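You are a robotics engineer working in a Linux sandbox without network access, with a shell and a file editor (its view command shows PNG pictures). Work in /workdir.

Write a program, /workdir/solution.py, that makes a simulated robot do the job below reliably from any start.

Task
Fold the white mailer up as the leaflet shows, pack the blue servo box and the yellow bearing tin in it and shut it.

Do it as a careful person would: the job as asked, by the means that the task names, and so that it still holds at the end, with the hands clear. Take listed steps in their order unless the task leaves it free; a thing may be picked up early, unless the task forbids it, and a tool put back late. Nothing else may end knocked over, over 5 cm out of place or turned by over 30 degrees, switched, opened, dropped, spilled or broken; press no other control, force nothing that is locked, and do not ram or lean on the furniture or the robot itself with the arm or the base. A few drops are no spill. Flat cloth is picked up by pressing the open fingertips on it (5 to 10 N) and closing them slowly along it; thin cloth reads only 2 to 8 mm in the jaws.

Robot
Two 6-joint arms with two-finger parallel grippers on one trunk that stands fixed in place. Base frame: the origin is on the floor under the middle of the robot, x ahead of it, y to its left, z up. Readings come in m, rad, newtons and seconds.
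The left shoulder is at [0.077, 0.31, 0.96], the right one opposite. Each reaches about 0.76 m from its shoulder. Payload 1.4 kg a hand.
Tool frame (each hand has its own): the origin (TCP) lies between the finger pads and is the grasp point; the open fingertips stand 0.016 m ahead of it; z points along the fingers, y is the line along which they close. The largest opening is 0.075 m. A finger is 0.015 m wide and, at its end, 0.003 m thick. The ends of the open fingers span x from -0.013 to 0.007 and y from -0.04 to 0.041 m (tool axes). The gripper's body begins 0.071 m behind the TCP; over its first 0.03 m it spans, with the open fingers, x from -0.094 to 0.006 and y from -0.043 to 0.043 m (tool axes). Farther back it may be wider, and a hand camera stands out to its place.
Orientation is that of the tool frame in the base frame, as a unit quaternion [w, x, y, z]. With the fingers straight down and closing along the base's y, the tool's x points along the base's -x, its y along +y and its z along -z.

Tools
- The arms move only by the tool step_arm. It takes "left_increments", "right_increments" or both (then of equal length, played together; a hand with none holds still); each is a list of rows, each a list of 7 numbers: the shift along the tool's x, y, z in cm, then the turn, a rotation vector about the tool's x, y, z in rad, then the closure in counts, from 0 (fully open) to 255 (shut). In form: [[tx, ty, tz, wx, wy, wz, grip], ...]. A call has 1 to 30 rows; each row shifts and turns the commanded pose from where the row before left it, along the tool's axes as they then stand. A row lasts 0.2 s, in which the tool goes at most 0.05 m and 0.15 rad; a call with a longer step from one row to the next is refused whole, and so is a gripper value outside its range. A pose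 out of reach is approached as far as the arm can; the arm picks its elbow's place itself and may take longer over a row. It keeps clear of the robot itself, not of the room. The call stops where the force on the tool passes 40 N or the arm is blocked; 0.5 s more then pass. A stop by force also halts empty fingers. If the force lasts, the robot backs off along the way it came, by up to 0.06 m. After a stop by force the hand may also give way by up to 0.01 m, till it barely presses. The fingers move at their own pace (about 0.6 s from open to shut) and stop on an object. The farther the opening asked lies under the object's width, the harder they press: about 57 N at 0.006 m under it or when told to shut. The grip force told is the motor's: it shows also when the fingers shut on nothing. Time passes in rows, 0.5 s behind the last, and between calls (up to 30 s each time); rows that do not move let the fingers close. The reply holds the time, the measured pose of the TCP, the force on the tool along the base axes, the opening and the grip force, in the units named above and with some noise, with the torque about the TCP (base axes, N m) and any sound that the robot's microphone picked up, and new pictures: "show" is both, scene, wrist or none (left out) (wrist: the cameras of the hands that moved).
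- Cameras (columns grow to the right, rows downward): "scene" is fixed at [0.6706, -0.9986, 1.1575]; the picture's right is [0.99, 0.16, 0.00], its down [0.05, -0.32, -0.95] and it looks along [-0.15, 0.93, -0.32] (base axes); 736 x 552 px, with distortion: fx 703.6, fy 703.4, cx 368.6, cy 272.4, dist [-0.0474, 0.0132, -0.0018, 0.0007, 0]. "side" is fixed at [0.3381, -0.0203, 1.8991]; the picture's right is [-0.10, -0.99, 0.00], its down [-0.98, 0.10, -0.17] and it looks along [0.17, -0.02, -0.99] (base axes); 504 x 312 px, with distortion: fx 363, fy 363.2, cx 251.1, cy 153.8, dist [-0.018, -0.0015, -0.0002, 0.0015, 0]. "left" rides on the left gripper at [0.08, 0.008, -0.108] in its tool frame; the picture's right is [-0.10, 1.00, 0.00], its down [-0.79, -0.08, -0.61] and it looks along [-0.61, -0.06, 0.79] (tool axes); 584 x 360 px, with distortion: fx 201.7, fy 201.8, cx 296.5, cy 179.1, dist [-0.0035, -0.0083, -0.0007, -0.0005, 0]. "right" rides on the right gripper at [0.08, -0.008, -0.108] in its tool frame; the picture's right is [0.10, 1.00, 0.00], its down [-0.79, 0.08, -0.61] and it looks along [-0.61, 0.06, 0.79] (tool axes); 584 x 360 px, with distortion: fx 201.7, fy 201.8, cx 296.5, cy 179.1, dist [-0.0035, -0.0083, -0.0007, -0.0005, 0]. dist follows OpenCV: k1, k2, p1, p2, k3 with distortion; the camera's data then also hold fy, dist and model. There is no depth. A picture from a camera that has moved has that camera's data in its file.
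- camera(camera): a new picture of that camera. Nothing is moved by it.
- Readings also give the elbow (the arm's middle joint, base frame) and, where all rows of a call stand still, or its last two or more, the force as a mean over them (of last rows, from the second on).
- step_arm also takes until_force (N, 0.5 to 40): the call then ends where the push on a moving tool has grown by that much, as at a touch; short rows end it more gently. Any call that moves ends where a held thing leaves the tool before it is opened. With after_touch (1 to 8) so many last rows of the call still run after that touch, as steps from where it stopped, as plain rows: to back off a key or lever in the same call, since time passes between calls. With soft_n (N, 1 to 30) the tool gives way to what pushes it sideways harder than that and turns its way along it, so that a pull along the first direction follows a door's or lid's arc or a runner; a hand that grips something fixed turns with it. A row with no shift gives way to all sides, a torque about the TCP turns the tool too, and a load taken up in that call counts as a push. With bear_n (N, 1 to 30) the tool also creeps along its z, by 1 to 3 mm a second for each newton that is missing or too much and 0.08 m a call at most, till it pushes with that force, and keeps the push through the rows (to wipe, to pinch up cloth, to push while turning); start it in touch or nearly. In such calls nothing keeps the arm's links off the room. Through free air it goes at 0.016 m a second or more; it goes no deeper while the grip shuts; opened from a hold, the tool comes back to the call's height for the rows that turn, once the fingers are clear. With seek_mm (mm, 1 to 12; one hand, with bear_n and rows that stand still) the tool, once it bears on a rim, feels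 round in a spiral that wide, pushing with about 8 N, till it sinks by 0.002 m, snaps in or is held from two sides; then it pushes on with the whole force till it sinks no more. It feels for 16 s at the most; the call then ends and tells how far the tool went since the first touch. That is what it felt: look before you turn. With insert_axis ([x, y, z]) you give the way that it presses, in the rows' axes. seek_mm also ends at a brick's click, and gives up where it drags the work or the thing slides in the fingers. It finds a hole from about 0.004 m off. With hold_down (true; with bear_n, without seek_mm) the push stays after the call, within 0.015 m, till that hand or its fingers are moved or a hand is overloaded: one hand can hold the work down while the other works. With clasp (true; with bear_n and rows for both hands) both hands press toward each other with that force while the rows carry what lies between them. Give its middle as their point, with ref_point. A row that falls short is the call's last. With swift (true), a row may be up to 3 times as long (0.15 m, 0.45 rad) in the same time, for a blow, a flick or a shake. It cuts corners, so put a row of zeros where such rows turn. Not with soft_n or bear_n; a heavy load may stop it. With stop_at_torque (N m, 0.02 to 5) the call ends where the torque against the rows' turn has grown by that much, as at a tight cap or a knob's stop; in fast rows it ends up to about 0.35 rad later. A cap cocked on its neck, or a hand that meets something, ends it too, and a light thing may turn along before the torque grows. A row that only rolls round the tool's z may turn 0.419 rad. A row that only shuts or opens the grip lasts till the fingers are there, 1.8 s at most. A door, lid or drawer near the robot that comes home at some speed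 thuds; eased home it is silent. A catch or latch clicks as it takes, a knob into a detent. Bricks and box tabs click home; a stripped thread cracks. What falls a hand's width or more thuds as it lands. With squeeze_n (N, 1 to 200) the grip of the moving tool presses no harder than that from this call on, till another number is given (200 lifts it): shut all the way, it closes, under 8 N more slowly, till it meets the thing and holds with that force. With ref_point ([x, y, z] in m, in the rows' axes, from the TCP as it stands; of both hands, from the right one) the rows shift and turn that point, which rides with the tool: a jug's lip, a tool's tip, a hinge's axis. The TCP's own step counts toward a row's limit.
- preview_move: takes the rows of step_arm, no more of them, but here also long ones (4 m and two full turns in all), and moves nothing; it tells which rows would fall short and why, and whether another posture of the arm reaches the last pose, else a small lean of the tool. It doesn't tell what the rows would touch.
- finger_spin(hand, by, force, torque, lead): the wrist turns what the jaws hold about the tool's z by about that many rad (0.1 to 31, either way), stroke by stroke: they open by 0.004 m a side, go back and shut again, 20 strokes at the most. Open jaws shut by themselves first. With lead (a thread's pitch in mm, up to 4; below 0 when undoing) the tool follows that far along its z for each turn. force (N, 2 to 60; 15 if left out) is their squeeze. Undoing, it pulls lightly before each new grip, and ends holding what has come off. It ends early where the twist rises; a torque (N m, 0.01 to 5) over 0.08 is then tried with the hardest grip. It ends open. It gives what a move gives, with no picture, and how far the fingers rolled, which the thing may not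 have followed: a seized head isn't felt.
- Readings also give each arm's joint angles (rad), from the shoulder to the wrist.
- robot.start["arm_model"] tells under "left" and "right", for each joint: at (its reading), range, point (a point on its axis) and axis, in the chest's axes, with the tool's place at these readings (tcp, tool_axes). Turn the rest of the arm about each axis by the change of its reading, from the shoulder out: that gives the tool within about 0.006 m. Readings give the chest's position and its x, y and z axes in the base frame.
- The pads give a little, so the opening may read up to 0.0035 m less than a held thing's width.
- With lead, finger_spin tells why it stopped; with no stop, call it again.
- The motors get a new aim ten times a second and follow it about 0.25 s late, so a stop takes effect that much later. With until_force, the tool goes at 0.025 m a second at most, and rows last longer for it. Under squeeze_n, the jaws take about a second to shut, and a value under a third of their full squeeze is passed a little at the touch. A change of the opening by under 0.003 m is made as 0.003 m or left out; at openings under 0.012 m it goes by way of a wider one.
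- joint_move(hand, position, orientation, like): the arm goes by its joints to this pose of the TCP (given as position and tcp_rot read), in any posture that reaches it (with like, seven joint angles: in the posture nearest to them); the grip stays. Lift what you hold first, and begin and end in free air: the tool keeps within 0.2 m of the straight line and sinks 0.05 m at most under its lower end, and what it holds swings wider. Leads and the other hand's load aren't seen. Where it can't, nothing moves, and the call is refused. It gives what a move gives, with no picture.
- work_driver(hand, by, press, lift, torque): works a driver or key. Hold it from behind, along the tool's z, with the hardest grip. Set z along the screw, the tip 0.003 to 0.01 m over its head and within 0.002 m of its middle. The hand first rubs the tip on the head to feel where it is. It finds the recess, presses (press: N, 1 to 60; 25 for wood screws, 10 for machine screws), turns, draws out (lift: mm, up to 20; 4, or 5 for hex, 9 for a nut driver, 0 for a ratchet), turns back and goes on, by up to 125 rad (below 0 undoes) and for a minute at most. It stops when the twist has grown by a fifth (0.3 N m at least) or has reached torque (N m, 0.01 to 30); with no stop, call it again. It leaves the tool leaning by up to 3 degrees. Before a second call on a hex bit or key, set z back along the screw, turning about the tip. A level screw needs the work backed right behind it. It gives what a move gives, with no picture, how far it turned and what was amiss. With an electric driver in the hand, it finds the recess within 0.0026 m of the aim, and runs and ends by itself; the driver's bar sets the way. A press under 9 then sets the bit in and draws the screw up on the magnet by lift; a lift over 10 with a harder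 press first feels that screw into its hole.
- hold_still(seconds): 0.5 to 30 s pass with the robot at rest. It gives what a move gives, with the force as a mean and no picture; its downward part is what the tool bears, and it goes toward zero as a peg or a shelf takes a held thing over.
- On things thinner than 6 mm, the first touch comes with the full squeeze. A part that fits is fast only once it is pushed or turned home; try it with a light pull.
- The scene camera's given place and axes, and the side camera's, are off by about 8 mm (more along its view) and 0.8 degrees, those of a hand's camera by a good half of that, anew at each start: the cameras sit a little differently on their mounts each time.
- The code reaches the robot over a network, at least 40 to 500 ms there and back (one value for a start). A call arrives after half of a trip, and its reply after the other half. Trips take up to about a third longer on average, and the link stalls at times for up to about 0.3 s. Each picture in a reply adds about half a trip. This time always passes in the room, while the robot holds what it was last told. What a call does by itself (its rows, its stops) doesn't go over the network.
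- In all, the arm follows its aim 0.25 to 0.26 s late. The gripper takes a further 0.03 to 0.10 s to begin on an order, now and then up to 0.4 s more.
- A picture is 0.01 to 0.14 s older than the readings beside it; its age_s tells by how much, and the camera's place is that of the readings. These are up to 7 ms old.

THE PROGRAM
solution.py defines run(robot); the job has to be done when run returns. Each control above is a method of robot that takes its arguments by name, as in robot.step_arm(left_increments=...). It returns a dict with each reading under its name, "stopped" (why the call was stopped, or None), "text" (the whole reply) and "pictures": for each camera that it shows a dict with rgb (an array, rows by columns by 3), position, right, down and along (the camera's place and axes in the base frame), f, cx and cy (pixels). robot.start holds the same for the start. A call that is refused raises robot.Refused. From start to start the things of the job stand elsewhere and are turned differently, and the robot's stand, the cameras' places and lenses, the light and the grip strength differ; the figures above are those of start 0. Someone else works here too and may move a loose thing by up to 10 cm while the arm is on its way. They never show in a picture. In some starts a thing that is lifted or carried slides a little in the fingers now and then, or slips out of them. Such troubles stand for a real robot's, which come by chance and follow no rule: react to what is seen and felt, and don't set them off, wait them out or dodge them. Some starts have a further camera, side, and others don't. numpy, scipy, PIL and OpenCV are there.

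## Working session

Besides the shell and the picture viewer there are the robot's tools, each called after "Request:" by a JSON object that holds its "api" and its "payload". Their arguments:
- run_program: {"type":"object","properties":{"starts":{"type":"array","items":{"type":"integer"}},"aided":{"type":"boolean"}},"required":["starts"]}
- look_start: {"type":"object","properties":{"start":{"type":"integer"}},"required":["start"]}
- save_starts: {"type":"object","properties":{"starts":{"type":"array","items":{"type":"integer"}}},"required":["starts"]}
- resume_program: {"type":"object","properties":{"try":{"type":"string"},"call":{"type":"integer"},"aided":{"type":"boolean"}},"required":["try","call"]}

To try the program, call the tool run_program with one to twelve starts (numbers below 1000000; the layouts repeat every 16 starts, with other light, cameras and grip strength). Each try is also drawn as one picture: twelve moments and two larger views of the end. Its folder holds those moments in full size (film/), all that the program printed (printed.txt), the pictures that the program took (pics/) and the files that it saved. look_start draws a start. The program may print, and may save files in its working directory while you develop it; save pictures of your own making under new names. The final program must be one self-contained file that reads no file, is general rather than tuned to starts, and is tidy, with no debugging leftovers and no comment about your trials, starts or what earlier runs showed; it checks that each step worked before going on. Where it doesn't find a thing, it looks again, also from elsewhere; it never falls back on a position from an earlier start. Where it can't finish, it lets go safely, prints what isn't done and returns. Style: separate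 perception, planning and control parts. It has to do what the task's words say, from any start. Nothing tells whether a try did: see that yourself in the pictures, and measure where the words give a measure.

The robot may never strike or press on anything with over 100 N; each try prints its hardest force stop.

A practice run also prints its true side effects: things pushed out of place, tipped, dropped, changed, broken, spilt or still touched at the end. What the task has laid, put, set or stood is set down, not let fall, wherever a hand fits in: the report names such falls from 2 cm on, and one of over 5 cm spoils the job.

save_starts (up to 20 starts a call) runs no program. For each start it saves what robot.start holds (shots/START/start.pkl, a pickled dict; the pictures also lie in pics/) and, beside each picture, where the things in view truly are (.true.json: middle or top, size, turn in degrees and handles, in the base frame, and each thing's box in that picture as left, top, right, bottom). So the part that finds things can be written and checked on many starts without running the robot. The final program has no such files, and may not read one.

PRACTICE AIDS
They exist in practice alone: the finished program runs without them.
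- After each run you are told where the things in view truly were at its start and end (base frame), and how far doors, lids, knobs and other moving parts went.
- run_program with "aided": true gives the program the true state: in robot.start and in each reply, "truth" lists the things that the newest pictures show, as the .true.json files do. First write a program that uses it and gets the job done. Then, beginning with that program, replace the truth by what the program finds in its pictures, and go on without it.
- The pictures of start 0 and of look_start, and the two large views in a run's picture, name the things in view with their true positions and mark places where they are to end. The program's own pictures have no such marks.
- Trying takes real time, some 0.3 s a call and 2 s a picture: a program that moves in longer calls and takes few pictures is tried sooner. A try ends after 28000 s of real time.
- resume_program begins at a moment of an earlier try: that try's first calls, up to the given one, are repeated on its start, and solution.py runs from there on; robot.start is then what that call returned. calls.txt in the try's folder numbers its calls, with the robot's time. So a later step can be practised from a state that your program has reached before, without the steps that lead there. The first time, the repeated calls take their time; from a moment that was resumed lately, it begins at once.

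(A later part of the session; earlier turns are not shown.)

Request:
{"api": "run_program", "payload": {"starts": [16,18,19,21,23,28], "aided": true}}

```text
start 16: the program ran to its end; ended at 908 s after 375 calls; force stops 0; side effects: none; picture: runs/102_start16/film.png
truly, at the start (base frame, m): white mailer middle [0.485, -0.023, 0.741], turned -117.0 degrees; blue servo box middle [0.505, 0.303, 0.75], turned -156.0 degrees; white mailer inside top [0.489, -0.025, 0.743], turned -117.0 degrees; yellow bearing tin middle [0.582, -0.377, 0.748], turned -38.0 degrees; white mailer right inner wall middle [0.398, -0.196, 0.741], turned to 0.0 degrees (shut 90.0, open 0.0); white mailer right wall top middle [0.413, -0.167, 0.741], turned to 0.0 degrees (shut 90.0, open 0.0)
truly, at the end (base frame, m): white mailer middle [0.416, -0.004, 0.741], turned -89.0 degrees; white mailer left wall top middle [0.414, 0.091, 0.801], turned to 80.2 degrees (shut 90.0, open 0.0); white mailer right wall top middle [0.418, -0.1, 0.801], turned to 84.3 degrees (shut 90.0, open 0.0); white mailer left outer wall middle [0.413, 0.094, 0.771], turned to 89.6 degrees (shut 90.0, open 0.0); white mailer left inner wall middle [0.414, 0.087, 0.773], turned to 99.0 degrees (shut 90.0, open 0.0); white mailer right outer wall middle [0.418, -0.103, 0.771], turned to 89.6 degrees (shut 90.0, open 0.0); white mailer right inner wall middle [0.418, -0.096, 0.772], turned to 94.9 degrees (shut 90.0, open 0.0); white mailer lid middle [0.416, -0.004, 0.798], turned to 91.2 degrees (shut 90.0, open 0.0); white mailer front wall middle [0.359, -0.006, 0.771], turned to 89.2 degrees (shut 90.0, open 0.0)
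truly, parts that move: white mailer right inner wall turns from 90 (shut) to 0 (open) degrees: 0 at the start, 0 to 108.3 on the way, 94.9 at the end; white mailer right wall top turns from 90 (shut) to 0 (open) degrees: 0 at the start, -0.3 to 98.8 on the way, 84.3 at the end; white mailer right outer wall turns from 90 (shut) to 0 (open) degrees: -0 at the start, -0.2 to 90.3 on the way, 89.6 at the end; white mailer right front ear turns from 90 (shut) to 0 (open) degrees: -0 at the start, -1 to 89.8 on the way, 89.5 at the end; white mailer right back ear turns from 90 (shut) to 0 (open) degrees: 0 at the start, -21 to 89.8 on the way, 89.5 at the end; white mailer left front ear turns from 90 (shut) to 0 (open) degrees: -0 at the start, -1 to 95.9 on the way, 89.5 at the end; white mailer right lid wing turns from 90 (shut) to 0 (open) degrees: 0 at the start, 0 to 172 on the way, 102.9 at the end; white mailer front wall turns from 90 (shut) to 0 (open) degrees: 0 at the start, 0 to 100.3 on the way, 89.2 at the end
While moving the yellow bearing tin aside: the yellow bearing tin is not in the jaws.

start 18: the program ran to its end; ended at 860 s after 357 calls; force stops 0; side effects: none; picture: runs/102_start18/film.png
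truly, at the start (base frame, m): white mailer middle [0.41, 0.05, 0.741], turned -77.0 degrees; blue servo box middle [0.467, 0.336, 0.75], turned -33.0 degrees; white mailer inside top [0.414, 0.051, 0.743], turned -77.0 degrees; yellow bearing tin middle [0.488, -0.346, 0.748], turned 44.0 degrees; white mailer right front ear middle [0.354, -0.086, 0.741], turned to -0.0 degrees (shut 90.0, open 0.0); white mailer right outer wall middle [0.438, -0.075, 0.741], turned to -0.0 degrees (shut 90.0, open 0.0); white mailer right wall top middle [0.445, -0.107, 0.741], turned to 0.0 degrees (shut 90.0, open 0.0); white mailer front wall middle [0.326, 0.031, 0.741], turned to 0.0 degrees (shut 90.0, open 0.0); white mailer right inner wall middle [0.453, -0.138, 0.741], turned to 0.0 degrees (shut 90.0, open 0.0); white mailer right back ear middle [0.519, -0.048, 0.741], turned to 0.0 degrees (shut 90.0, open 0.0); white mailer back wall middle [0.494, 0.069, 0.741], turned to -0.0 degrees (shut 90.0, open 0.0); white mailer left front ear middle [0.301, 0.148, 0.741], turned to -0.0 degrees (shut 90.0, open 0.0); white mailer left outer wall middle [0.381, 0.175, 0.741], turned to -0.0 degrees (shut 90.0, open 0.0); white mailer right lid wing middle [0.601, -0.018, 0.741], turned to 0.0 degrees (shut 90.0, open 0.0); white mailer left inner wall middle [0.367, 0.238, 0.741], turned to 0.0 degrees (shut 90.0, open 0.0); white mailer left wall top middle [0.374, 0.207, 0.741], turned to 0.0 degrees (shut 90.0, open 0.0)
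truly, at the end (base frame, m): white mailer middle [0.416, -0.006, 0.741], turned -88.0 degrees; white mailer right wall top middle [0.42, -0.101, 0.801], turned to 88.1 degrees (shut 90.0, open 0.0); white mailer left wall top middle [0.413, 0.089, 0.801], turned to 79.2 degrees (shut 90.0, open 0.0); white mailer right outer wall middle [0.42, -0.104, 0.771], turned to 89.5 degrees (shut 90.0, open 0.0); white mailer left outer wall middle [0.412, 0.093, 0.771], turned to 89.6 degrees (shut 90.0, open 0.0); white mailer right inner wall middle [0.42, -0.097, 0.772], turned to 91.2 degrees (shut 90.0, open 0.0); white mailer left inner wall middle [0.413, 0.086, 0.773], turned to 100.0 degrees (shut 90.0, open 0.0); white mailer right lid wing middle [0.42, -0.088, 0.777], turned to 102.9 degrees (shut 90.0, open 0.0); white mailer lid middle [0.417, -0.006, 0.798], turned to 91.1 degrees (shut 90.0, open 0.0); white mailer front wall middle [0.359, -0.008, 0.771], turned to 89.1 degrees (shut 90.0, open 0.0); white mailer tuck flap middle [0.362, -0.008, 0.77], turned to 88.4 degrees (shut 90.0, open 0.0); white mailer back wall middle [0.472, -0.003, 0.771], turned to 91.3 degrees (shut 90.0, open 0.0); mailer leaflet middle [0.798, 0.054, 0.873], turned -92.0 degrees
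truly, parts that move: white mailer right front ear turns from 90 (shut) to 0 (open) degrees: -0 at the start, -3 to 89.9 on the way, 89.5 at the end; white mailer right outer wall turns from 90 (shut) to 0 (open) degrees: -0 at the start, -0.2 to 90.4 on the way, 89.5 at the end; white mailer right wall top turns from 90 (shut) to 0 (open) degrees: 0 at the start, 0 to 99 on the way, 88.1 at the end; white mailer front wall turns from 90 (shut) to 0 (open) degrees: 0 at the start, 0 to 135.3 on the way, 89.1 at the end; white mailer right inner wall turns from 90 (shut) to 0 (open) degrees: 0 at the start, -0.2 to 107.1 on the way, 91.2 at the end; white mailer right back ear turns from 90 (shut) to 0 (open) degrees: 0 at the start, -23.9 to 89.9 on the way, 89.5 at the end; white mailer back wall turns from 90 (shut) to 0 (open) degrees: -0 at the start, -0.2 to 147 on the way, 91.3 at the end; white mailer left front ear turns from 90 (shut) to 0 (open) degrees: -0 at the start, -3 to 93.1 on the way, 89.5 at the end
While packing the blue servo box: the blue servo box is not in the jaws.

start 19: the program ran to its end; ended at 867 s after 360 calls; force stops 2, the hardest at 40 N; side effects: none; picture: runs/102_start19/film.png
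truly, at the start (base frame, m): white mailer middle [0.394, -0.128, 0.741], turned 23.0 degrees; blue servo box middle [0.42, 0.22, 0.75], turned -29.0 degrees; white mailer inside top [0.393, -0.125, 0.743], turned 23.0 degrees; yellow bearing tin middle [0.482, -0.361, 0.748], turned 75.0 degrees; white mailer lid middle [0.327, 0.028, 0.741], turned to -0.0 degrees (shut 90.0, open 0.0); white mailer left lid wing middle [0.227, -0.014, 0.741], turned to 0.0 degrees (shut 90.0, open 0.0); white mailer tuck flap middle [0.295, 0.102, 0.741], turned to -0.0 degrees (shut 90.0, open 0.0); white mailer back wall middle [0.36, -0.049, 0.741], turned to -0.0 degrees (shut 90.0, open 0.0); white mailer left back ear middle [0.251, -0.098, 0.741], turned to 0.0 degrees (shut 90.0, open 0.0); white mailer right lid wing middle [0.427, 0.072, 0.741], turned to 0.0 degrees (shut 90.0, open 0.0); white mailer right back ear middle [0.471, -0.003, 0.741], turned to 0.0 degrees (shut 90.0, open 0.0); white mailer left outer wall middle [0.277, -0.179, 0.741], turned to -0.0 degrees (shut 90.0, open 0.0); white mailer left wall top middle [0.247, -0.192, 0.741], turned to -0.0 degrees (shut 90.0, open 0.0); white mailer left inner wall middle [0.217, -0.205, 0.741], turned to -0.0 degrees (shut 90.0, open 0.0); white mailer right outer wall middle [0.512, -0.078, 0.741], turned to -0.0 degrees (shut 90.0, open 0.0); white mailer left front ear middle [0.318, -0.254, 0.741], turned to -0.0 degrees (shut 90.0, open 0.0)
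truly, at the end (base frame, m): white mailer middle [0.439, -0.036, 0.796], turned -47.0 degrees; blue servo box middle [0.408, 0.423, 0.75], turned 20.0 degrees; white mailer inside top [0.441, -0.034, 0.793], turned -47.0 degrees; yellow bearing tin middle [0.47, -0.399, 0.748], turned -15.0 degrees; white mailer left wall top middle [0.38, 0.096, 0.808], turned to 46.2 degrees (shut 90.0, open 0.0); white mailer left inner wall middle [0.408, 0.083, 0.811], turned to 67.7 degrees (shut 90.0, open 0.0); white mailer left front ear middle [0.387, 0.052, 0.84], turned to 79.4 degrees (shut 90.0, open 0.0); white mailer left outer wall middle [0.375, 0.065, 0.802], turned to 49.5 degrees (shut 90.0, open 0.0); white mailer left back ear middle [0.4, 0.067, 0.766], turned to 75.1 degrees (shut 90.0, open 0.0); white mailer left lid wing middle [0.459, 0.131, 0.746], turned to 10.4 degrees (shut 90.0, open 0.0); white mailer right outer wall middle [0.528, -0.128, 0.797], turned to 3.3 degrees (shut 90.0, open 0.0); white mailer right wall top middle [0.552, -0.149, 0.798], turned to 35.2 degrees (shut 90.0, open 0.0); white mailer right front ear middle [0.523, -0.093, 0.841], turned to 79.8 degrees (shut 90.0, open 0.0); white mailer right inner wall middle [0.583, -0.144, 0.804], turned to 20.6 degrees (shut 90.0, open 0.0); white mailer front wall middle [0.449, -0.027, 0.863], turned to 79.6 degrees (shut 90.0, open 0.0); white mailer right back ear middle [0.54, -0.083, 0.765], turned to 69.3 degrees (shut 90.0, open 0.0)
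truly, parts that move: white mailer lid turns from 90 (shut) to 0 (open) degrees: -0 at the start, -0.1 to 5.3 on the way, 0.2 at the end; white mailer left lid wing turns from 90 (shut) to 0 (open) degrees: 0 at the start, -0.1 to 29.2 on the way, 10.4 at the end; white mailer tuck flap turns from 90 (shut) to 0 (open) degrees: -0 at the start, -1.2 to 0.1 on the way, -1.2 at the end; white mailer back wall turns from 90 (shut) to 0 (open) degrees: -0 at the start, -0 to 146.1 on the way, 76.1 at the end; white mailer left back ear turns from 90 (shut) to 0 (open) degrees: 0 at the start, -21.4 to 93.7 on the way, 75.1 at the end; white mailer right lid wing turns from 90 (shut) to 0 (open) degrees: 0 at the start, 0 to 1.3 on the way, 0.8 at the end; white mailer right back ear turns from 90 (shut) to 0 (open) degrees: 0 at the start, -21.4 to 82.7 on the way, 69.3 at the end; white mailer left outer wall turns from 90 (shut) to 0 (open) degrees: -0 at the start, -0.2 to 91 on the way, 49.5 at the end
While sliding the mailer into reach: stopped in row 19 (left hand): the force on the tool passed its limit at 40 N.
While locking the left side wall: stopped in row 12 (left hand): the force on the tool passed its limit at 40 N.
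While sliding the mailer into reach: the left hand cannot reach its way.
While sliding the mailer into reach: the left hand cannot reach its way.
While sliding the mailer into reach: the left hand cannot reach its way.
While sliding the mailer into reach: the left hand cannot reach its way.
While sliding the mailer into reach: the left hand cannot reach its way.
While sliding the mailer into reach: the left hand cannot reach its way.

start 21: the program ran to its end; ended at 973 s after 391 calls; force stops 0; side effects: none; picture: runs/102_start21/film.png
truly, at the start (base frame, m): white mailer middle [0.458, -0.053, 0.741], turned -25.0 degrees; blue servo box middle [0.44, 0.354, 0.75], turned 57.0 degrees; white mailer inside top [0.46, -0.05, 0.743], turned -25.0 degrees; yellow bearing tin middle [0.436, -0.272, 0.748], turned -144.0 degrees; white mailer front wall middle [0.422, -0.131, 0.741], turned to 0.0 degrees (shut 90.0, open 0.0); white mailer left front ear middle [0.314, -0.08, 0.741], turned to -0.0 degrees (shut 90.0, open 0.0); white mailer left inner wall middle [0.283, 0.028, 0.741], turned to 0.0 degrees (shut 90.0, open 0.0); white mailer left wall top middle [0.312, 0.014, 0.741], turned to 0.0 degrees (shut 90.0, open 0.0); white mailer left outer wall middle [0.342, 0.0, 0.741], turned to -0.0 degrees (shut 90.0, open 0.0); white mailer right front ear middle [0.531, -0.181, 0.741], turned to -0.0 degrees (shut 90.0, open 0.0); white mailer left back ear middle [0.385, 0.074, 0.741], turned to 0.0 degrees (shut 90.0, open 0.0); white mailer left lid wing middle [0.431, 0.148, 0.741], turned to 0.0 degrees (shut 90.0, open 0.0); white mailer right outer wall middle [0.574, -0.107, 0.741], turned to -0.0 degrees (shut 90.0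, open 0.0); white mailer back wall middle [0.494, 0.025, 0.741], turned to -0.0 degrees (shut 90.0, open 0.0); white mailer right wall top middle [0.604, -0.121, 0.741], turned to 0.0 degrees (shut 90.0, open 0.0); white mailer right inner wall middle [0.633, -0.135, 0.741], turned to 0.0 degrees (shut 90.0, open 0.0)
truly, at the end (base frame, m): white mailer middle [0.415, -0.013, 0.741], turned -86.0 degrees; white mailer right wall top middle [0.421, -0.108, 0.801], turned to 88.4 degrees (shut 90.0, open 0.0); white mailer left wall top middle [0.408, 0.082, 0.801], turned to 77.3 degrees (shut 90.0, open 0.0); white mailer right outer wall middle [0.421, -0.112, 0.771], turned to 89.5 degrees (shut 90.0, open 0.0); white mailer left outer wall middle [0.408, 0.085, 0.771], turned to 89.7 degrees (shut 90.0, open 0.0); white mailer right inner wall middle [0.421, -0.104, 0.772], turned to 90.9 degrees (shut 90.0, open 0.0); white mailer left inner wall middle [0.409, 0.078, 0.773], turned to 101.8 degrees (shut 90.0, open 0.0); white mailer right lid wing middle [0.42, -0.095, 0.777], turned to 102.9 degrees (shut 90.0, open 0.0); white mailer lid middle [0.415, -0.013, 0.798], turned to 91.2 degrees (shut 90.0, open 0.0); white mailer front wall middle [0.358, -0.017, 0.771], turned to 89.1 degrees (shut 90.0, open 0.0); white mailer tuck flap middle [0.361, -0.017, 0.77], turned to 88.4 degrees (shut 90.0, open 0.0); white mailer back wall middle [0.47, -0.01, 0.771], turned to 91.3 degrees (shut 90.0, open 0.0)
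truly, parts that move: white mailer front wall turns from 90 (shut) to 0 (open) degrees: 0 at the start, 0 to 99.1 on the way, 89.1 at the end; white mailer left front ear turns from 90 (shut) to 0 (open) degrees: -0 at the start, -2.2 to 92.4 on the way, 89.5 at the end; white mailer left inner wall turns from 90 (shut) to 0 (open) degrees: 0 at the start, -0.2 to 122.5 on the way, 101.8 at the end; white mailer left wall top turns from 90 (shut) to 0 (open) degrees: 0 at the start, -0.4 to 78.4 on the way, 77.3 at the end; white mailer left outer wall turns from 90 (shut) to 0 (open) degrees: -0 at the start, -0.1 to 90.4 on the way, 89.7 at the end; white mailer right front ear turns from 90 (shut) to 0 (open) degrees: -0 at the start, -2.2 to 89.8 on the way, 89.5 at the end; white mailer left back ear turns from 90 (shut) to 0 (open) degrees: 0 at the start, -22.8 to 92 on the way, 89.5 at the end; white mailer left lid wing turns from 90 (shut) to 0 (open) degrees: 0 at the start, 0 to 172 on the way, 103.2 at the end
While moving the blue servo box aside: the blue servo box is not in the jaws.
While sliding the mailer into reach: the left hand was held back.
While sliding the mailer into reach: the left hand was held back.
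While folding the front wall: the left hand was held back.

start 23: the program ran to its end; ended at 293 s after 162 calls; force stops 0; side effects: none; picture: runs/102_start23/film.png
truly, at the start (base frame, m): white mailer middle [0.298, 0.017, 0.741], turned -63.0 degrees; blue servo box middle [0.414, 0.326, 0.75], turned 143.0 degrees; white mailer inside top [0.301, 0.019, 0.743], turned -63.0 degrees; yellow bearing tin middle [0.373, -0.312, 0.748], turned 22.0 degrees; white mailer right outer wall middle [0.357, -0.097, 0.741], turned to -0.0 degrees (shut 90.0, open 0.0); white mailer right front ear middle [0.278, -0.128, 0.741], turned to -0.0 degrees (shut 90.0, open 0.0); white mailer right wall top middle [0.372, -0.126, 0.741], turned to 0.0 degrees (shut 90.0, open 0.0); white mailer right inner wall middle [0.387, -0.155, 0.741], turned to 0.0 degrees (shut 90.0, open 0.0); white mailer right back ear middle [0.428, -0.051, 0.741], turned to 0.0 degrees (shut 90.0, open 0.0); white mailer front wall middle [0.222, -0.022, 0.741], turned to 0.0 degrees (shut 90.0, open 0.0); white mailer back wall middle [0.374, 0.057, 0.741], turned to -0.0 degrees (shut 90.0, open 0.0); white mailer right lid wing middle [0.5, -0.001, 0.741], turned to 0.0 degrees (shut 90.0, open 0.0); white mailer lid middle [0.449, 0.095, 0.741], turned to -0.0 degrees (shut 90.0, open 0.0); white mailer left front ear middle [0.167, 0.084, 0.741], turned to -0.0 degrees (shut 90.0, open 0.0); white mailer left outer wall middle [0.239, 0.131, 0.741], turned to -0.0 degrees (shut 90.0, open 0.0); white mailer left back ear middle [0.318, 0.162, 0.741], turned to 0.0 degrees (shut 90.0, open 0.0)
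truly, at the end (base frame, m): white mailer middle [0.322, -0.016, 0.742], turned -91.0 degrees; blue servo box middle [0.416, 0.422, 0.75], turned -160.0 degrees; white mailer inside top [0.326, -0.016, 0.743], turned -91.0 degrees; yellow bearing tin middle [0.393, -0.418, 0.748], turned -66.0 degrees; white mailer right inner wall middle [0.32, -0.206, 0.753], turned to 23.1 degrees (shut 90.0, open 0.0); white mailer left inner wall middle [0.324, 0.174, 0.755], turned to 27.4 degrees (shut 90.0, open 0.0); white mailer right wall top middle [0.32, -0.176, 0.742], turned to -0.2 degrees (shut 90.0, open 0.0); white mailer right outer wall middle [0.32, -0.143, 0.742], turned to 0.0 degrees (shut 90.0, open 0.0); white mailer left wall top middle [0.323, 0.145, 0.742], turned to -0.1 degrees (shut 90.0, open 0.0); white mailer right back ear middle [0.405, -0.136, 0.742], turned to 0.1 degrees (shut 90.0, open 0.0); white mailer left outer wall middle [0.323, 0.112, 0.742], turned to 0.0 degrees (shut 90.0, open 0.0); white mailer left back ear middle [0.407, 0.103, 0.742], turned to 0.1 degrees (shut 90.0, open 0.0); white mailer right front ear middle [0.236, -0.134, 0.742], turned to 0.1 degrees (shut 90.0, open 0.0); white mailer left front ear middle [0.238, 0.105, 0.742], turned to 0.0 degrees (shut 90.0, open 0.0); white mailer right lid wing middle [0.492, -0.126, 0.742], turned to 0.1 degrees (shut 90.0, open 0.0); white mailer left lid wing middle [0.494, 0.091, 0.742], turned to 0.1 degrees (shut 90.0, open 0.0)
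truly, parts that move: white mailer right outer wall turns from 90 (shut) to 0 (open) degrees: -0 at the start, -0.1 to -0 on the way, 0 at the end; white mailer right front ear turns from 90 (shut) to 0 (open) degrees: -0 at the start, -0 to 0.1 on the way, 0.1 at the end; white mailer right wall top turns from 90 (shut) to 0 (open) degrees: 0 at the start, -0.2 to 1.9 on the way, -0.2 at the end; white mailer right inner wall turns from 90 (shut) to 0 (open) degrees: 0 at the start, 0 to 49.1 on the way, 23.1 at the end; white mailer right back ear turns from 90 (shut) to 0 (open) degrees: 0 at the start, 0 to 0.1 on the way, 0.1 at the end; white mailer front wall turns from 90 (shut) to 0 (open) degrees: 0 at the start, 0 to 0.1 on the way, 0 at the end; white mailer back wall turns from 90 (shut) to 0 (open) degrees: -0 at the start, -0 to -0 on the way, 0 at the end; white mailer right lid wing turns from 90 (shut) to 0 (open) degrees: 0 at the start, 0 to 0.1 on the way, 0.1 at the end
While folding the front wall: a pose was out of reach.
While folding the front wall: a pose was out of reach.
While folding the front wall: a pose was out of reach.

start 28: the program ran to its end; ended at 739 s after 319 calls; force stops 1, the hardest at 40 N; side effects: none; picture: runs/102_start28/film.png
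truly, at the start (base frame, m): white mailer middle [0.427, 0.054, 0.741], turned -139.0 degrees; blue servo box middle [0.4, 0.32, 0.75], turned 137.0 degrees; white mailer inside top [0.43, 0.051, 0.743], turned -139.0 degrees; yellow bearing tin middle [0.501, -0.326, 0.748], turned 18.0 degrees; white mailer right inner wall middle [0.281, -0.073, 0.741], turned to 0.0 degrees (shut 90.0, open 0.0); white mailer right wall top middle [0.306, -0.052, 0.741], turned to 0.0 degrees (shut 90.0, open 0.0); white mailer right outer wall middle [0.331, -0.03, 0.741], turned to -0.0 degrees (shut 90.0, open 0.0); white mailer right back ear middle [0.392, -0.089, 0.741], turned to 0.0 degrees (shut 90.0, open 0.0); white mailer right front ear middle [0.281, 0.039, 0.741], turned to -0.0 degrees (shut 90.0, open 0.0); white mailer right lid wing middle [0.457, -0.147, 0.741], turned to 0.0 degrees (shut 90.0, open 0.0); white mailer back wall middle [0.484, -0.011, 0.741], turned to -0.0 degrees (shut 90.0, open 0.0); white mailer front wall middle [0.371, 0.118, 0.741], turned to 0.0 degrees (shut 90.0, open 0.0); white mailer lid middle [0.539, -0.075, 0.741], turned to -0.0 degrees (shut 90.0, open 0.0); white mailer tuck flap middle [0.592, -0.136, 0.741], turned to -0.0 degrees (shut 90.0, open 0.0); white mailer left back ear middle [0.573, 0.068, 0.741], turned to 0.0 degrees (shut 90.0, open 0.0); white mailer left outer wall middle [0.524, 0.137, 0.741], turned to -0.0 degrees (shut 90.0, open 0.0)
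truly, at the end (base frame, m): white mailer middle [0.385, 0.05, 0.795], turned -55.0 degrees; blue servo box middle [0.402, 0.413, 0.75], turned -161.0 degrees; white mailer inside top [0.387, 0.052, 0.792], turned -55.0 degrees; yellow bearing tin middle [0.491, -0.419, 0.748], turned -15.0 degrees; white mailer left wall top middle [0.344, 0.189, 0.81], turned to 45.0 degrees (shut 90.0, open 0.0); white mailer left inner wall middle [0.369, 0.173, 0.814], turned to 68.2 degrees (shut 90.0, open 0.0); white mailer left front ear middle [0.343, 0.143, 0.841], turned to 78.5 degrees (shut 90.0, open 0.0); white mailer left outer wall middle [0.335, 0.159, 0.802], turned to 48.7 degrees (shut 90.0, open 0.0); white mailer right front ear middle [0.457, -0.02, 0.841], turned to 80.0 degrees (shut 90.0, open 0.0); white mailer right outer wall middle [0.468, -0.04, 0.801], turned to 36.1 degrees (shut 90.0, open 0.0); white mailer right wall top middle [0.498, -0.049, 0.807], turned to 41.3 degrees (shut 90.0, open 0.0); white mailer left lid wing middle [0.431, 0.215, 0.746], turned to 9.8 degrees (shut 90.0, open 0.0); white mailer right inner wall middle [0.521, -0.029, 0.817], turned to 21.4 degrees (shut 90.0, open 0.0); white mailer front wall middle [0.391, 0.055, 0.863], turned to 79.9 degrees (shut 90.0, open 0.0); white mailer right back ear middle [0.48, -0.007, 0.766], turned to 74.6 degrees (shut 90.0, open 0.0); white mailer back wall middle [0.424, 0.078, 0.742], turned to 72.0 degrees (shut 90.0, open 0.0)
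truly, parts that move: white mailer right inner wall turns from 90 (shut) to 0 (open) degrees: 0 at the start, 0 to 49.1 on the way, 21.4 at the end; white mailer right wall top turns from 90 (shut) to 0 (open) degrees: 0 at the start, -0.1 to 64.2 on the way, 41.3 at the end; white mailer right outer wall turns from 90 (shut) to 0 (open) degrees: -0 at the start, -0.1 to 71.5 on the way, 36.1 at the end; white mailer right back ear turns from 90 (shut) to 0 (open) degrees: 0 at the start, -20.3 to 83 on the way, 74.6 at the end; white mailer right front ear turns from 90 (shut) to 0 (open) degrees: -0 at the start, -0.9 to 82.9 on the way, 80 at the end; white mailer right lid wing turns from 90 (shut) to 0 (open) degrees: 0 at the start, 0 to 0.3 on the way, 0.2 at the end; white mailer back wall turns from 90 (shut) to 0 (open) degrees: -0 at the start, -0 to 145.7 on the way, 72 at the end; white mailer front wall turns from 90 (shut) to 0 (open) degrees: 0 at the start, 0 to 132 on the way, 79.9 at the end
While moving the blue servo box aside: the blue servo box is not in the jaws.
While locking the left side wall: stopped in row 12 (left hand): the force on the tool passed its limit at 40 N.
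While sliding the mailer into reach: the left hand cannot reach its way.
While sliding the mailer into reach: the left hand cannot reach its way.
While sliding the mailer into reach: the left hand cannot reach its way.
While sliding the mailer into reach: the left hand cannot reach its way.
While sliding the mailer into reach: the left hand cannot reach its way.
While sliding the mailer into reach: the left hand cannot reach its way.
```

```bash
cd /workdir; dev/sm
```

```text
## 102_start23 survey@46(0) prepare@92(2) score@117(3) [#118 right hand out of reach, row 25 (row 25: the arm would meet the robot's body; short by 0.0] [#119 right hand out of reach, row 1 (row 1: the arm would meet the robot's body; short by 0.049] [#121 right hand out of reach, row 4 (row 4: the arm would meet the robot's body; short by 0.017] [#122 right hand out of reach, row 1 (row 1: the arm would meet the robot's body; short by 0.01 ] [#123 right hand out of reach, row 1 (row 1: the arm would meet the robot's body; short by 0.01 ] [#134 right hand out of reach, row 19 (row 19: the arm would meet the robot's body; short by 0.0] [#135 right hand out of reach, row 6 (row 6: the arm would meet the robot's body; short by 0.009] [#136 right hand out of reach, row 1 (row 1: the arm would meet the robot's body; short by 0.045] [#138 right hand out of reach, row 4 (row 4: the arm would meet the robot's body; short by 0.006] [#139 right hand out of reach, row 1 (row 1: the arm would meet the robot's body; short by 0.03 ] [#140 right hand out of reach, row 1 (row 1: the arm would meet the robot's body; short by 0.009] [#141 right hand out of reach, row 1 (row 1: the arm would meet the robot's body; short by 0.009] [#142 right hand out of reach, row 1 (row 1: the arm would meet the robot's body; short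 by 0.01 ] [#143 right hand out of reach, row 1 (row 1: the arm would meet the robot's body; short by 0.009] [#144 right hand out of reach, row 1 (row 1: the arm would meet the robot's body; short by 0.009] [#145 right hand out of reach, row 1 (row 1: the arm would meet the robot's body; short by 0.01 ] [#151 right hand out of reach, row 20 (row 20: the arm would meet the robot's body; short by 0.0] [#152 right hand out of reach, row 4 (row 4: the arm would meet the robot's body; short by 0.003] [#153 right hand out of reach, row 1 (row 1: the arm would meet the robot's body; short by 0.032] [#155 right hand out of reach, row 4 (row 4: the arm would meet the robot's body; short by 0.017] [#156 right hand out of reach, row 1 (row 1: the arm would meet the robot's body; short by 0.012] [#157 right hand out of reach, row 1 (row 1: the arm would meet the robot's body; short by 0.011] 
   <run_path>.Unfinished: folding the front wall 
   END LIW=27 RIW=23 @322,-16,-91 calls 162 real 289 from 19:52:56
## 102_start21 survey@46(0) prepare@117(4) score@134(2) tip@156(2) walls@215(6) ears@238(2) sides@281(6) left@307(1) right@322(1) pack@362(2) shut@391(3) 
   END FW=89 BW=91 L=91 TF=88 LFE=90 LBE=90 LLW=103 LOW=90 LWT=77 LIW=102 RFE=90 RBE=90 RLW=103 ROW=90 RWT=88 RIW=91 @415,-13,-86 calls 391 real 1083 from 19:52:55
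## 102_start18 survey@46(0) prepare@91(2) score@108(2) tip@130(2) walls@170(4) ears@193(2) sides@236(6) left@260(1) right@275(1) pack@328(3) shut@357(3) 
   END FW=89 BW=91 L=91 TF=88 LFE=90 LBE=90 LLW=103 LOW=90 LWT=79 LIW=100 RFE=90 RBE=90 RLW=103 ROW=90 RWT=88 RIW=91 @416,-6,-88 calls 357 real 945 from 19:53:26
## 102_start28 survey@46(0) prepare@101(2) score@118(2) tip@140(2) walls@171(3) ears@193(2) sides@236(6) [#254 row 12 (left hand): 40 N] [#255 row 4 (left hand): the arm was blocked (hand on something outside); the commanded pose is ] [#256 left hand out of reach, row 1 (row 1: the arm would meet the other arm; short by 0.009 m a] [#257 left hand out of reach, row 1 (row 1: the arm would meet the other arm; short by 0.011 m a] [#258 left hand out of reach, row 1 (row 1: the arm would meet the other arm; short by 0.011 m a] [#259 right hand out of reach, row 1 (row 1: the arm would meet the other arm; short by 0.007 m ] [#260 right hand out of reach, row 1 (row 1: the arm would meet the other arm; short by 0.007 m ] [#261 right hand out of reach, row 3 (row 3: the arm would meet the other arm; short by 0.013 m ] left@268(1) 
   <run_path>.Unfinished: sliding the mailer into reach 
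   END FW=80 BW=72 LFE=78 LBE=90 LLW=10 LOW=49 LWT=45 LIW=68 RFE=80 RBE=75 ROW=36 RWT=41 RIW=21 @385,50,-55 tilt 72 calls 319 real 775 from 19:52:59
## 102_start16 survey@46(0) prepare@102(2) score@119(2) tip@149(3) walls@198(5) ears@219(2) sides@262(6) left@291(1) right@306(1) pack@346(2) shut@375(3) 
   END FW=89 BW=91 L=91 TF=88 LFE=90 LBE=90 LLW=103 LOW=90 LWT=80 LIW=99 RFE=90 RBE=90 RLW=103 ROW=90 RWT=84 RIW=95 @416,-4,-89 calls 375 real 1038 from 19:53:00
## 102_start19 survey@46(0) [#100 row 19 (left hand): 40 N] prepare@126(6) score@143(2) tip@165(2) [#183 row 10 (left hand): the arm was blocked; the commanded pose is now the measured one] walls@208(4) ears@231(2) sides@274(6) [#291 row 12 (left hand): 40 N] [#292 left hand out of reach, row 4 (row 4: the arm would meet the other arm; short by 0.015 m a] [#293 left hand out of reach, row 4 (row 4: the arm would meet the other arm; short by 0.012 m a] [#294 left hand out of reach, row 1 (row 1: the arm would meet the other arm; short by 0.006 m a] [#295 left hand out of reach, row 3 (row 3: the arm would meet the other arm; short by 0.017 m a] [#296 right hand out of reach, row 3 (row 3: the arm would meet the other arm; short by 0.004 m ] [#297 right hand out of reach, row 1 (row 1: the arm would meet the other arm; short by 0.024 m ] [#298 right hand out of reach, row 5 (row 5: the arm would meet the other arm; short by 0.012 m ] [#299 right hand out of reach, row 7 (row 7: the arm would meet the other arm; short by 0.031 m ] [#300 right hand out of reach, row 2 (row 2: the arm would meet the other arm; short by 0.005 m ] [#301 right hand out of reach, row 1 (row 1: the arm would meet the other arm; short by 0.009 m ] [#302 right hand out of reach, row 1 (row 1: the arm would meet the other arm; short by 0.008 m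 ] [#303 right hand out of reach, row 2 (row 2: the arm would meet the other arm; short by 0.028 m ] left@309(1) 
   <run_path>.Unfinished: sliding the mailer into reach 
   END FW=80 BW=76 LFE=79 LBE=75 LLW=10 LOW=50 LWT=46 LIW=68 RFE=80 RBE=69 ROW=3 RWT=35 RIW=21 @439,-36,-47 tilt 76 calls 360 real 865 from 19:53:26
```

```bash
cd /workdir; ls; wc -l src/*; ls dev; ls runs | tail -20
```

```text
__pycache__
dev
pics
runs
shots
solution.py
src
start0
  111 src/10_geometry.py
  135 src/20_arm.py
  123 src/30_mailer.py
  198 src/40_perception.py
  169 src/50_planning.py
  477 src/55_folds.py
  176 src/60_control.py
   95 src/70_survey.py
  316 src/80_job.py
 1800 total
__pycache__
core.py
design.py
dry.py
ed.py
guard.pkl
harness.py
lg
mk
mont.py
old
shots.py
slides.py
sm
t.py
x.py
x1.py
x2.py
xlib.py
093_start1
094_start1
095_start1
096_start1
097_start1
098_start1
099_start1
100_start1
101_start0
101_start12
101_start2
101_start3
101_start5
101_start8
102_start16
102_start18
102_start19
102_start21
102_start23
102_start28
```

```bash
cd /workdir; cat src/80_job.py
```

```text
class Job:
    """The steps of the job, each checked by sight, touch or sound and tried again if it failed."""

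    def __init__(self, robot):
        self.hands = Hands(robot)
        self.ways_off, self.places = {}, {}
        self.mailer = self.table = None

    def at(self, hand):
        return Layout(self.mailer, hand)

    def ready(self, hand):
        """The hand's resting place beside the mailer; beside where it belongs, if it lies far off."""
        place = on_table(*np.clip(self.mailer.place[:2, 3], (0.37, -0.06), (0.44, 0.06)),
                         np.clip(wrap(yaw_of(self.mailer.place) + np.pi / 2), -0.15, 0.15) - np.pi / 2)
        return ready_way(Layout(Mailer(place), hand))

    def move(self, hand, way, squeeze=None, carrying=False):
        """Take a hand along a way, first off the mailer if it holds it."""
        off = self.ways_off.pop(hand)[1] if hand in self.ways_off else []
        self.hands.move({hand: off + way}, squeeze, carrying)

    def hold(self, hand, kind, ways, squeeze=None):
        """Put a hand on the mailer, unless it holds it in this way already."""
        if self.ways_off.get(hand, (None,))[0] != kind:
            self.move(hand, ways[0], squeeze)
            self.ways_off[hand] = (kind, ways[1])

    def press(self, hand, kind):
        self.hold(hand, kind, hold_way(self.at(hand), *HOLDS[kind]))

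    def release(self, *hands):
        self.hands.move({hand: self.ways_off.pop(hand)[1] + [self.ready(hand)]
                         for hand in hands if hand in self.ways_off})

    def back_off(self):
        """Loosen the jaws and draw both hands back from whatever they touch."""
        for hand in sorted(HANDS, key=lambda hand: hand in self.ways_off):
            here = Way(self.hands.tool(hand), min(self.hands.width(hand) + 0.02, OPENING), rest=2)
            ways = [[here, withdrawn(here, far, step=0.015), raised(withdrawn(here, far), 30)] for far in (70, 40, 15)]
            if hand in self.ways_off:
                ways.insert(0, self.ways_off.pop(hand)[1])
            for way in ways:
                try:
                    self.move(hand, way)
                    break
                except Hindered:
                    continue

    def gather(self):
        """Bring the free hands to their places beside the mailer."""
        for _ in range(2):
            try:
                return self.hands.move({hand: self.ready(hand) for hand in HANDS if hand not in self.ways_off})
            except Hindered:
                self.back_off()

    def look(self):
        """Bring the mailer's place and angles up to date, seen from the free hands and the room."""
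        self.gather()
        self.mailer = self.sense([self.hands.look(camera) for camera in self.hands.cameras if camera not in self.ways_off])

    def achieve(self, goal, done, act, tries=3, check=None):
        """Act, and look what came of it, till a goal is reached."""
        for _ in range(tries):
            if done():
                return
            try:
                act()
            except Hindered as reason:
                print(f"While {goal}: {reason}.")
                self.back_off()
            (check or self.look)()
        if not done():
            raise Unfinished(goal)

    def bend(self, crease, least, act, tries=3):
        self.achieve(f"folding the {crease}", lambda: self.mailer.angles[crease] >= least, act, tries)

    # ---- making room

    def shift(self, thing):
        """Take a thing out of the hands' way, to where it can be picked up for packing."""
        def check():
            self.hands.move({hand: park_pose(hand) for hand in HANDS})
            self.places[thing] = self.find(thing)

        def act():
            grip, lean = self.pick(hand, thing, (PACKING_LEAN, 15, 0, 45))
            carry, off = shift_ways(thing, grip, goal @ grasp_for(thing, lean))
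            self.move(hand, carry, carrying=True)
            self.move(hand, off)

        check()
        hand = "left" if self.places[thing][1, 3] > 0 else "right"
        goal = parking(self.hands.arms[hand], thing, self.places[thing], self.mailer, self.table)
        self.achieve(f"moving the {thing.name} aside", lambda: gap(self.places[thing], goal)[0] < 0.025, act, 5, check)

    def pick(self, hand, thing, leans):
        """Grip a thing, once a look from above has shown that it lies where it was seen."""
        for _ in range(4):
            seen = self.places[thing]
            self.move(hand, pick_way(plan_pick(self.hands.arms[hand], thing, seen, leans)[0])[:1])
            self.places[thing] = self.find(thing, hand)
            if gap(seen, self.places[thing])[0] < 0.02:
                break
        grip, lean = plan_pick(self.hands.arms[hand], thing, self.places[thing], leans, self.hands.goal[hand].tool)
        self.move(hand, pick_way(grip), squeeze=20)
        if not self.hands.grips(hand, thing.size[1] - 0.001, 0.005):
            raise Hindered(f"the {thing.name} is not in the jaws")
        return grip, lean

    def place_mailer(self, goal, slack):
        """Slide the mailer to where the hands can work on it."""
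        def near():
            off = inverse(goal) @ self.mailer.place
            return (np.abs([*(1000 * off[:2, 3]), deg(yaw_of(off))]) < slack).all()

        def slide():
            self.release(*HANDS)
            end = goal
            if self.mailer.angles["back wall"] < 45:
                ways, end = plan_slide(self.hands.arms, self.mailer, goal, self.table)
                self.hands.move({hand: way[:-3] for hand, way in ways.items()}, squeeze=30)
                self.hands.settle(*HANDS)
                self.hands.move({hand: way[-3:] for hand, way in ways.items()})
            else:
                hand = max(HANDS, key=lambda hand: min(ease(self.hands.arms[hand], lid_hold_way(self.at(hand))[0]), 1))
                self.hold(hand, "lid", lid_hold_way(self.at(hand)), 200)
                on, off = lid_hold_way(Layout(Mailer(goal), hand))
                self.hands.move({hand: Way(on[-1].tool, 0, step=0.01, rest=2)})
                self.hands.settle(hand)
                self.ways_off[hand] = ("lid", off)
                self.release(hand)
            self.mailer = Mailer(end, self.mailer.angles)

        self.achieve("sliding the mailer into reach", near, slide, tries=7)

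    def keep_in_reach(self):
        self.place_mailer(work_place(self.table, 0.405), (23, 22, 6))

    # ---- folding

    def score(self, hand):
        """Bend an inner wall of the flat blank up a little, so that a finger gets under it."""
        def act():
            self.place_mailer(work_place(self.table, 0.39, 0.085, 0.28), (30, 22, 8))
            self.move(hand, plan_score(self.hands.arms[hand], self.at(hand)), 8)

        self.achieve(f"bending up the {hand} inner wall", lambda: self.at(hand).angle("inner wall") >= 17, act, tries=6)

    def tip(self, wall):
        """Bend a wall's crease a little, so that a finger gets under the wall."""
        def act():
            grip, up, off = plan_tipping(self.hands.arms["left"], self.at("left"), wall)
            self.press("right", wall)
            self.move("left", grip + up, 30)
            self.release("right")
            self.move("left", off)

        self.bend(wall, 15, act)

    def raise_walls(self):
        def lift_lid():
            self.press("right", "beside the lid's swing")
            self.move("left", lid_lift_way(self.at("left")))

        def back_wall():
            self.press("right", "on the side flap")
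            self.move("left", back_wall_way(self.at("left")))
            self.release("right")

        def front_wall():
            self.place_mailer(work_place(self.table, 0.41), (16, 13, 5))
            self.press("right", "behind the front wall's swing")
            self.move("left", plan_front_wall(self.hands.arms["left"], self.at("left")))

        self.bend("back wall", 45, lift_lid)
        self.bend("back wall", 76, back_wall)
        self.bend("front wall", 72, front_wall)

    def fold_ears(self, hand, least=70):
        def act():
            self.steady(OTHER[hand])
            at = self.at(hand)
            for ear in open_ears():
                self.move(hand, ear_way(at, ear))

        def open_ears():
            return [ear for ear in ("front ear", "back ear") if self.at(hand).angle(ear) < least]

        self.achieve(f"folding the {hand} ears", lambda: not open_ears(), act)

    def stands(self, hand):
        """Whether a side wall is rolled over and stays so."""
        return self.at(hand).angle("outer wall") > 80 and self.at(hand).angle("wall top") + self.at(hand).angle("inner wall") > 160

    def steady(self, hand):
        """Hold the mailer down with one hand while the other works."""
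        self.keep_in_reach()
        self.release(OTHER[hand])
        if self.ways_off.get(hand, (None,))[0] != "behind the front wall's swing":
            self.press(hand, "on the floor")

    def raise_side(self, hand):
        """Bend the creases of an outer wall so that it stays half up, where the ears cannot jam it."""
        def lift():
            self.steady(OTHER[hand])
            self.move(hand, side_lift_way(self.at(hand)), 12)

        def crease():
            self.achieve(f"lifting the {hand} side flap", lambda: inner_wall_slope(self.at(hand)) > 48, lift)
            self.steady(OTHER[hand])
            grip, bending, off = ridge_crease_way(self.at(hand))
            self.move(hand, grip, 22)
            self.move(hand, bending + off, 50)

        def stand_up():
            self.steady(OTHER[hand])
            self.move(hand, side_raise_way(self.at(hand)) + side_yield_way(self.at(hand)), 10)

        self.bend(f"{hand} wall top", 42, crease, tries=5)
        self.bend(f"{hand} outer wall", 35, stand_up)

    def lock_side(self, hand):
        """Roll an inner wall over the ears and work it down till both its tabs have clicked."""
        def roll():
            self.steady(OTHER[hand])
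            at, self.hands.clicks = self.at(hand), 0
            if not self.stands(OTHER[hand]):
                self.move(hand, upright_way(at) + [self.ready(hand)])
            self.move(hand, side_raise_way(at) + side_roll_way(at), 10)
            squeezing, tipping = side_lock_way(at)
            for _ in range(9):
                home = self.hands.clicks >= 2
                self.move(hand, squeezing, 35)
                if not self.hands.grips(hand, 3 * BOARD + 0.001, 0.004):
                    raise Hindered("the double wall is not in the jaws")
                self.move(hand, tipping)
                if home:
                    break
            self.move(hand, side_leave_way(at))

        self.achieve(f"locking the {hand} side wall", lambda: self.stands(hand), roll)

    def pack(self, thing):
        def check():
            self.look()
            self.places[thing] = self.find(thing)

        def act():
            self.keep_in_reach()
            self.release(*HANDS)
            hand = "left" if self.places[thing][1, 3] > self.mailer.place[1, 3] else "right"
            taken = [footprint(other, self.places[other], self.mailer) for other in THINGS if other is not thing]
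            grip, _ = self.pick(hand, thing, (PACKING_LEAN, 20))
            carry, off = pack_ways(self.mailer, hand, thing, grip, free_slot(thing, np.vstack(taken)))
            self.move(hand, carry, carrying=True)
            self.move(hand, off)

        self.release(*HANDS)
        self.places[thing] = self.find(thing)
        self.achieve(f"packing the {thing.name}", lambda: lies_inside(thing, self.places[thing], self.mailer), act, 5, check)

    def shut(self):
        def crease_tuck():
            self.keep_in_reach()
            self.hold("left", "lid", lid_hold_way(self.at("left")), 200)
            self.move("right", tuck_crease_way(self.at("right")), 200)

        def wings():
            self.hold("left", "lid", lid_hold_way(self.at("left")), 200)
            self.hold("right", "wing", wing_way(self.at("right")), 12)
            self.hold("left", "wing", wing_way(self.at("left")), 12)
            self.release("right")

        def close():
            self.hold("left", "wing", wing_way(self.at("left")), 12)
            self.move("right", tuck_way(self.at("right")), 10)
            self.release("left")
            self.move("right", shut_way(self.at("right")))

        self.bend("tuck flap", 25, crease_tuck)
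        self.achieve("folding the lid's wings", lambda: min(self.at(h).angle("lid wing") for h in HANDS) >= 92, wings)
        self.achieve("shutting the lid", lambda: self.mailer.angles["lid"] >= 85, close, tries=1)

    def steps(self):
        def start():
            place, views = survey(self.hands)
            self.mailer, self.table = Mailer(place), self.map_table(views)

        def prepare():
            for thing in THINGS:
                self.shift(thing)
            self.look()
            self.place_mailer(work_place(self.table, 0.39, 0.085, 0.28), (20, 10, 4))

        def score():
            self.score("right")
            self.score("left")

        def tip():
            self.tip("front wall")
            self.place_mailer(work_place(self.table, 0.39, behind=0.28), (20, 20, 6))
            self.tip("back wall")

        def pack():
            for thing in THINGS:
                self.pack(thing)

        return [("survey", start), ("prepare", prepare), ("score", score), ("tip", tip), ("walls", self.raise_walls),
                ("ears", lambda: [self.fold_ears(hand) for hand in HANDS]),
                ("sides", lambda: [self.raise_side(hand) for hand in ("right", "left")]),
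                ("left", lambda: self.lock_side("left")), ("right", lambda: self.lock_side("right")), ("pack", pack), ("shut", self.shut)]
```

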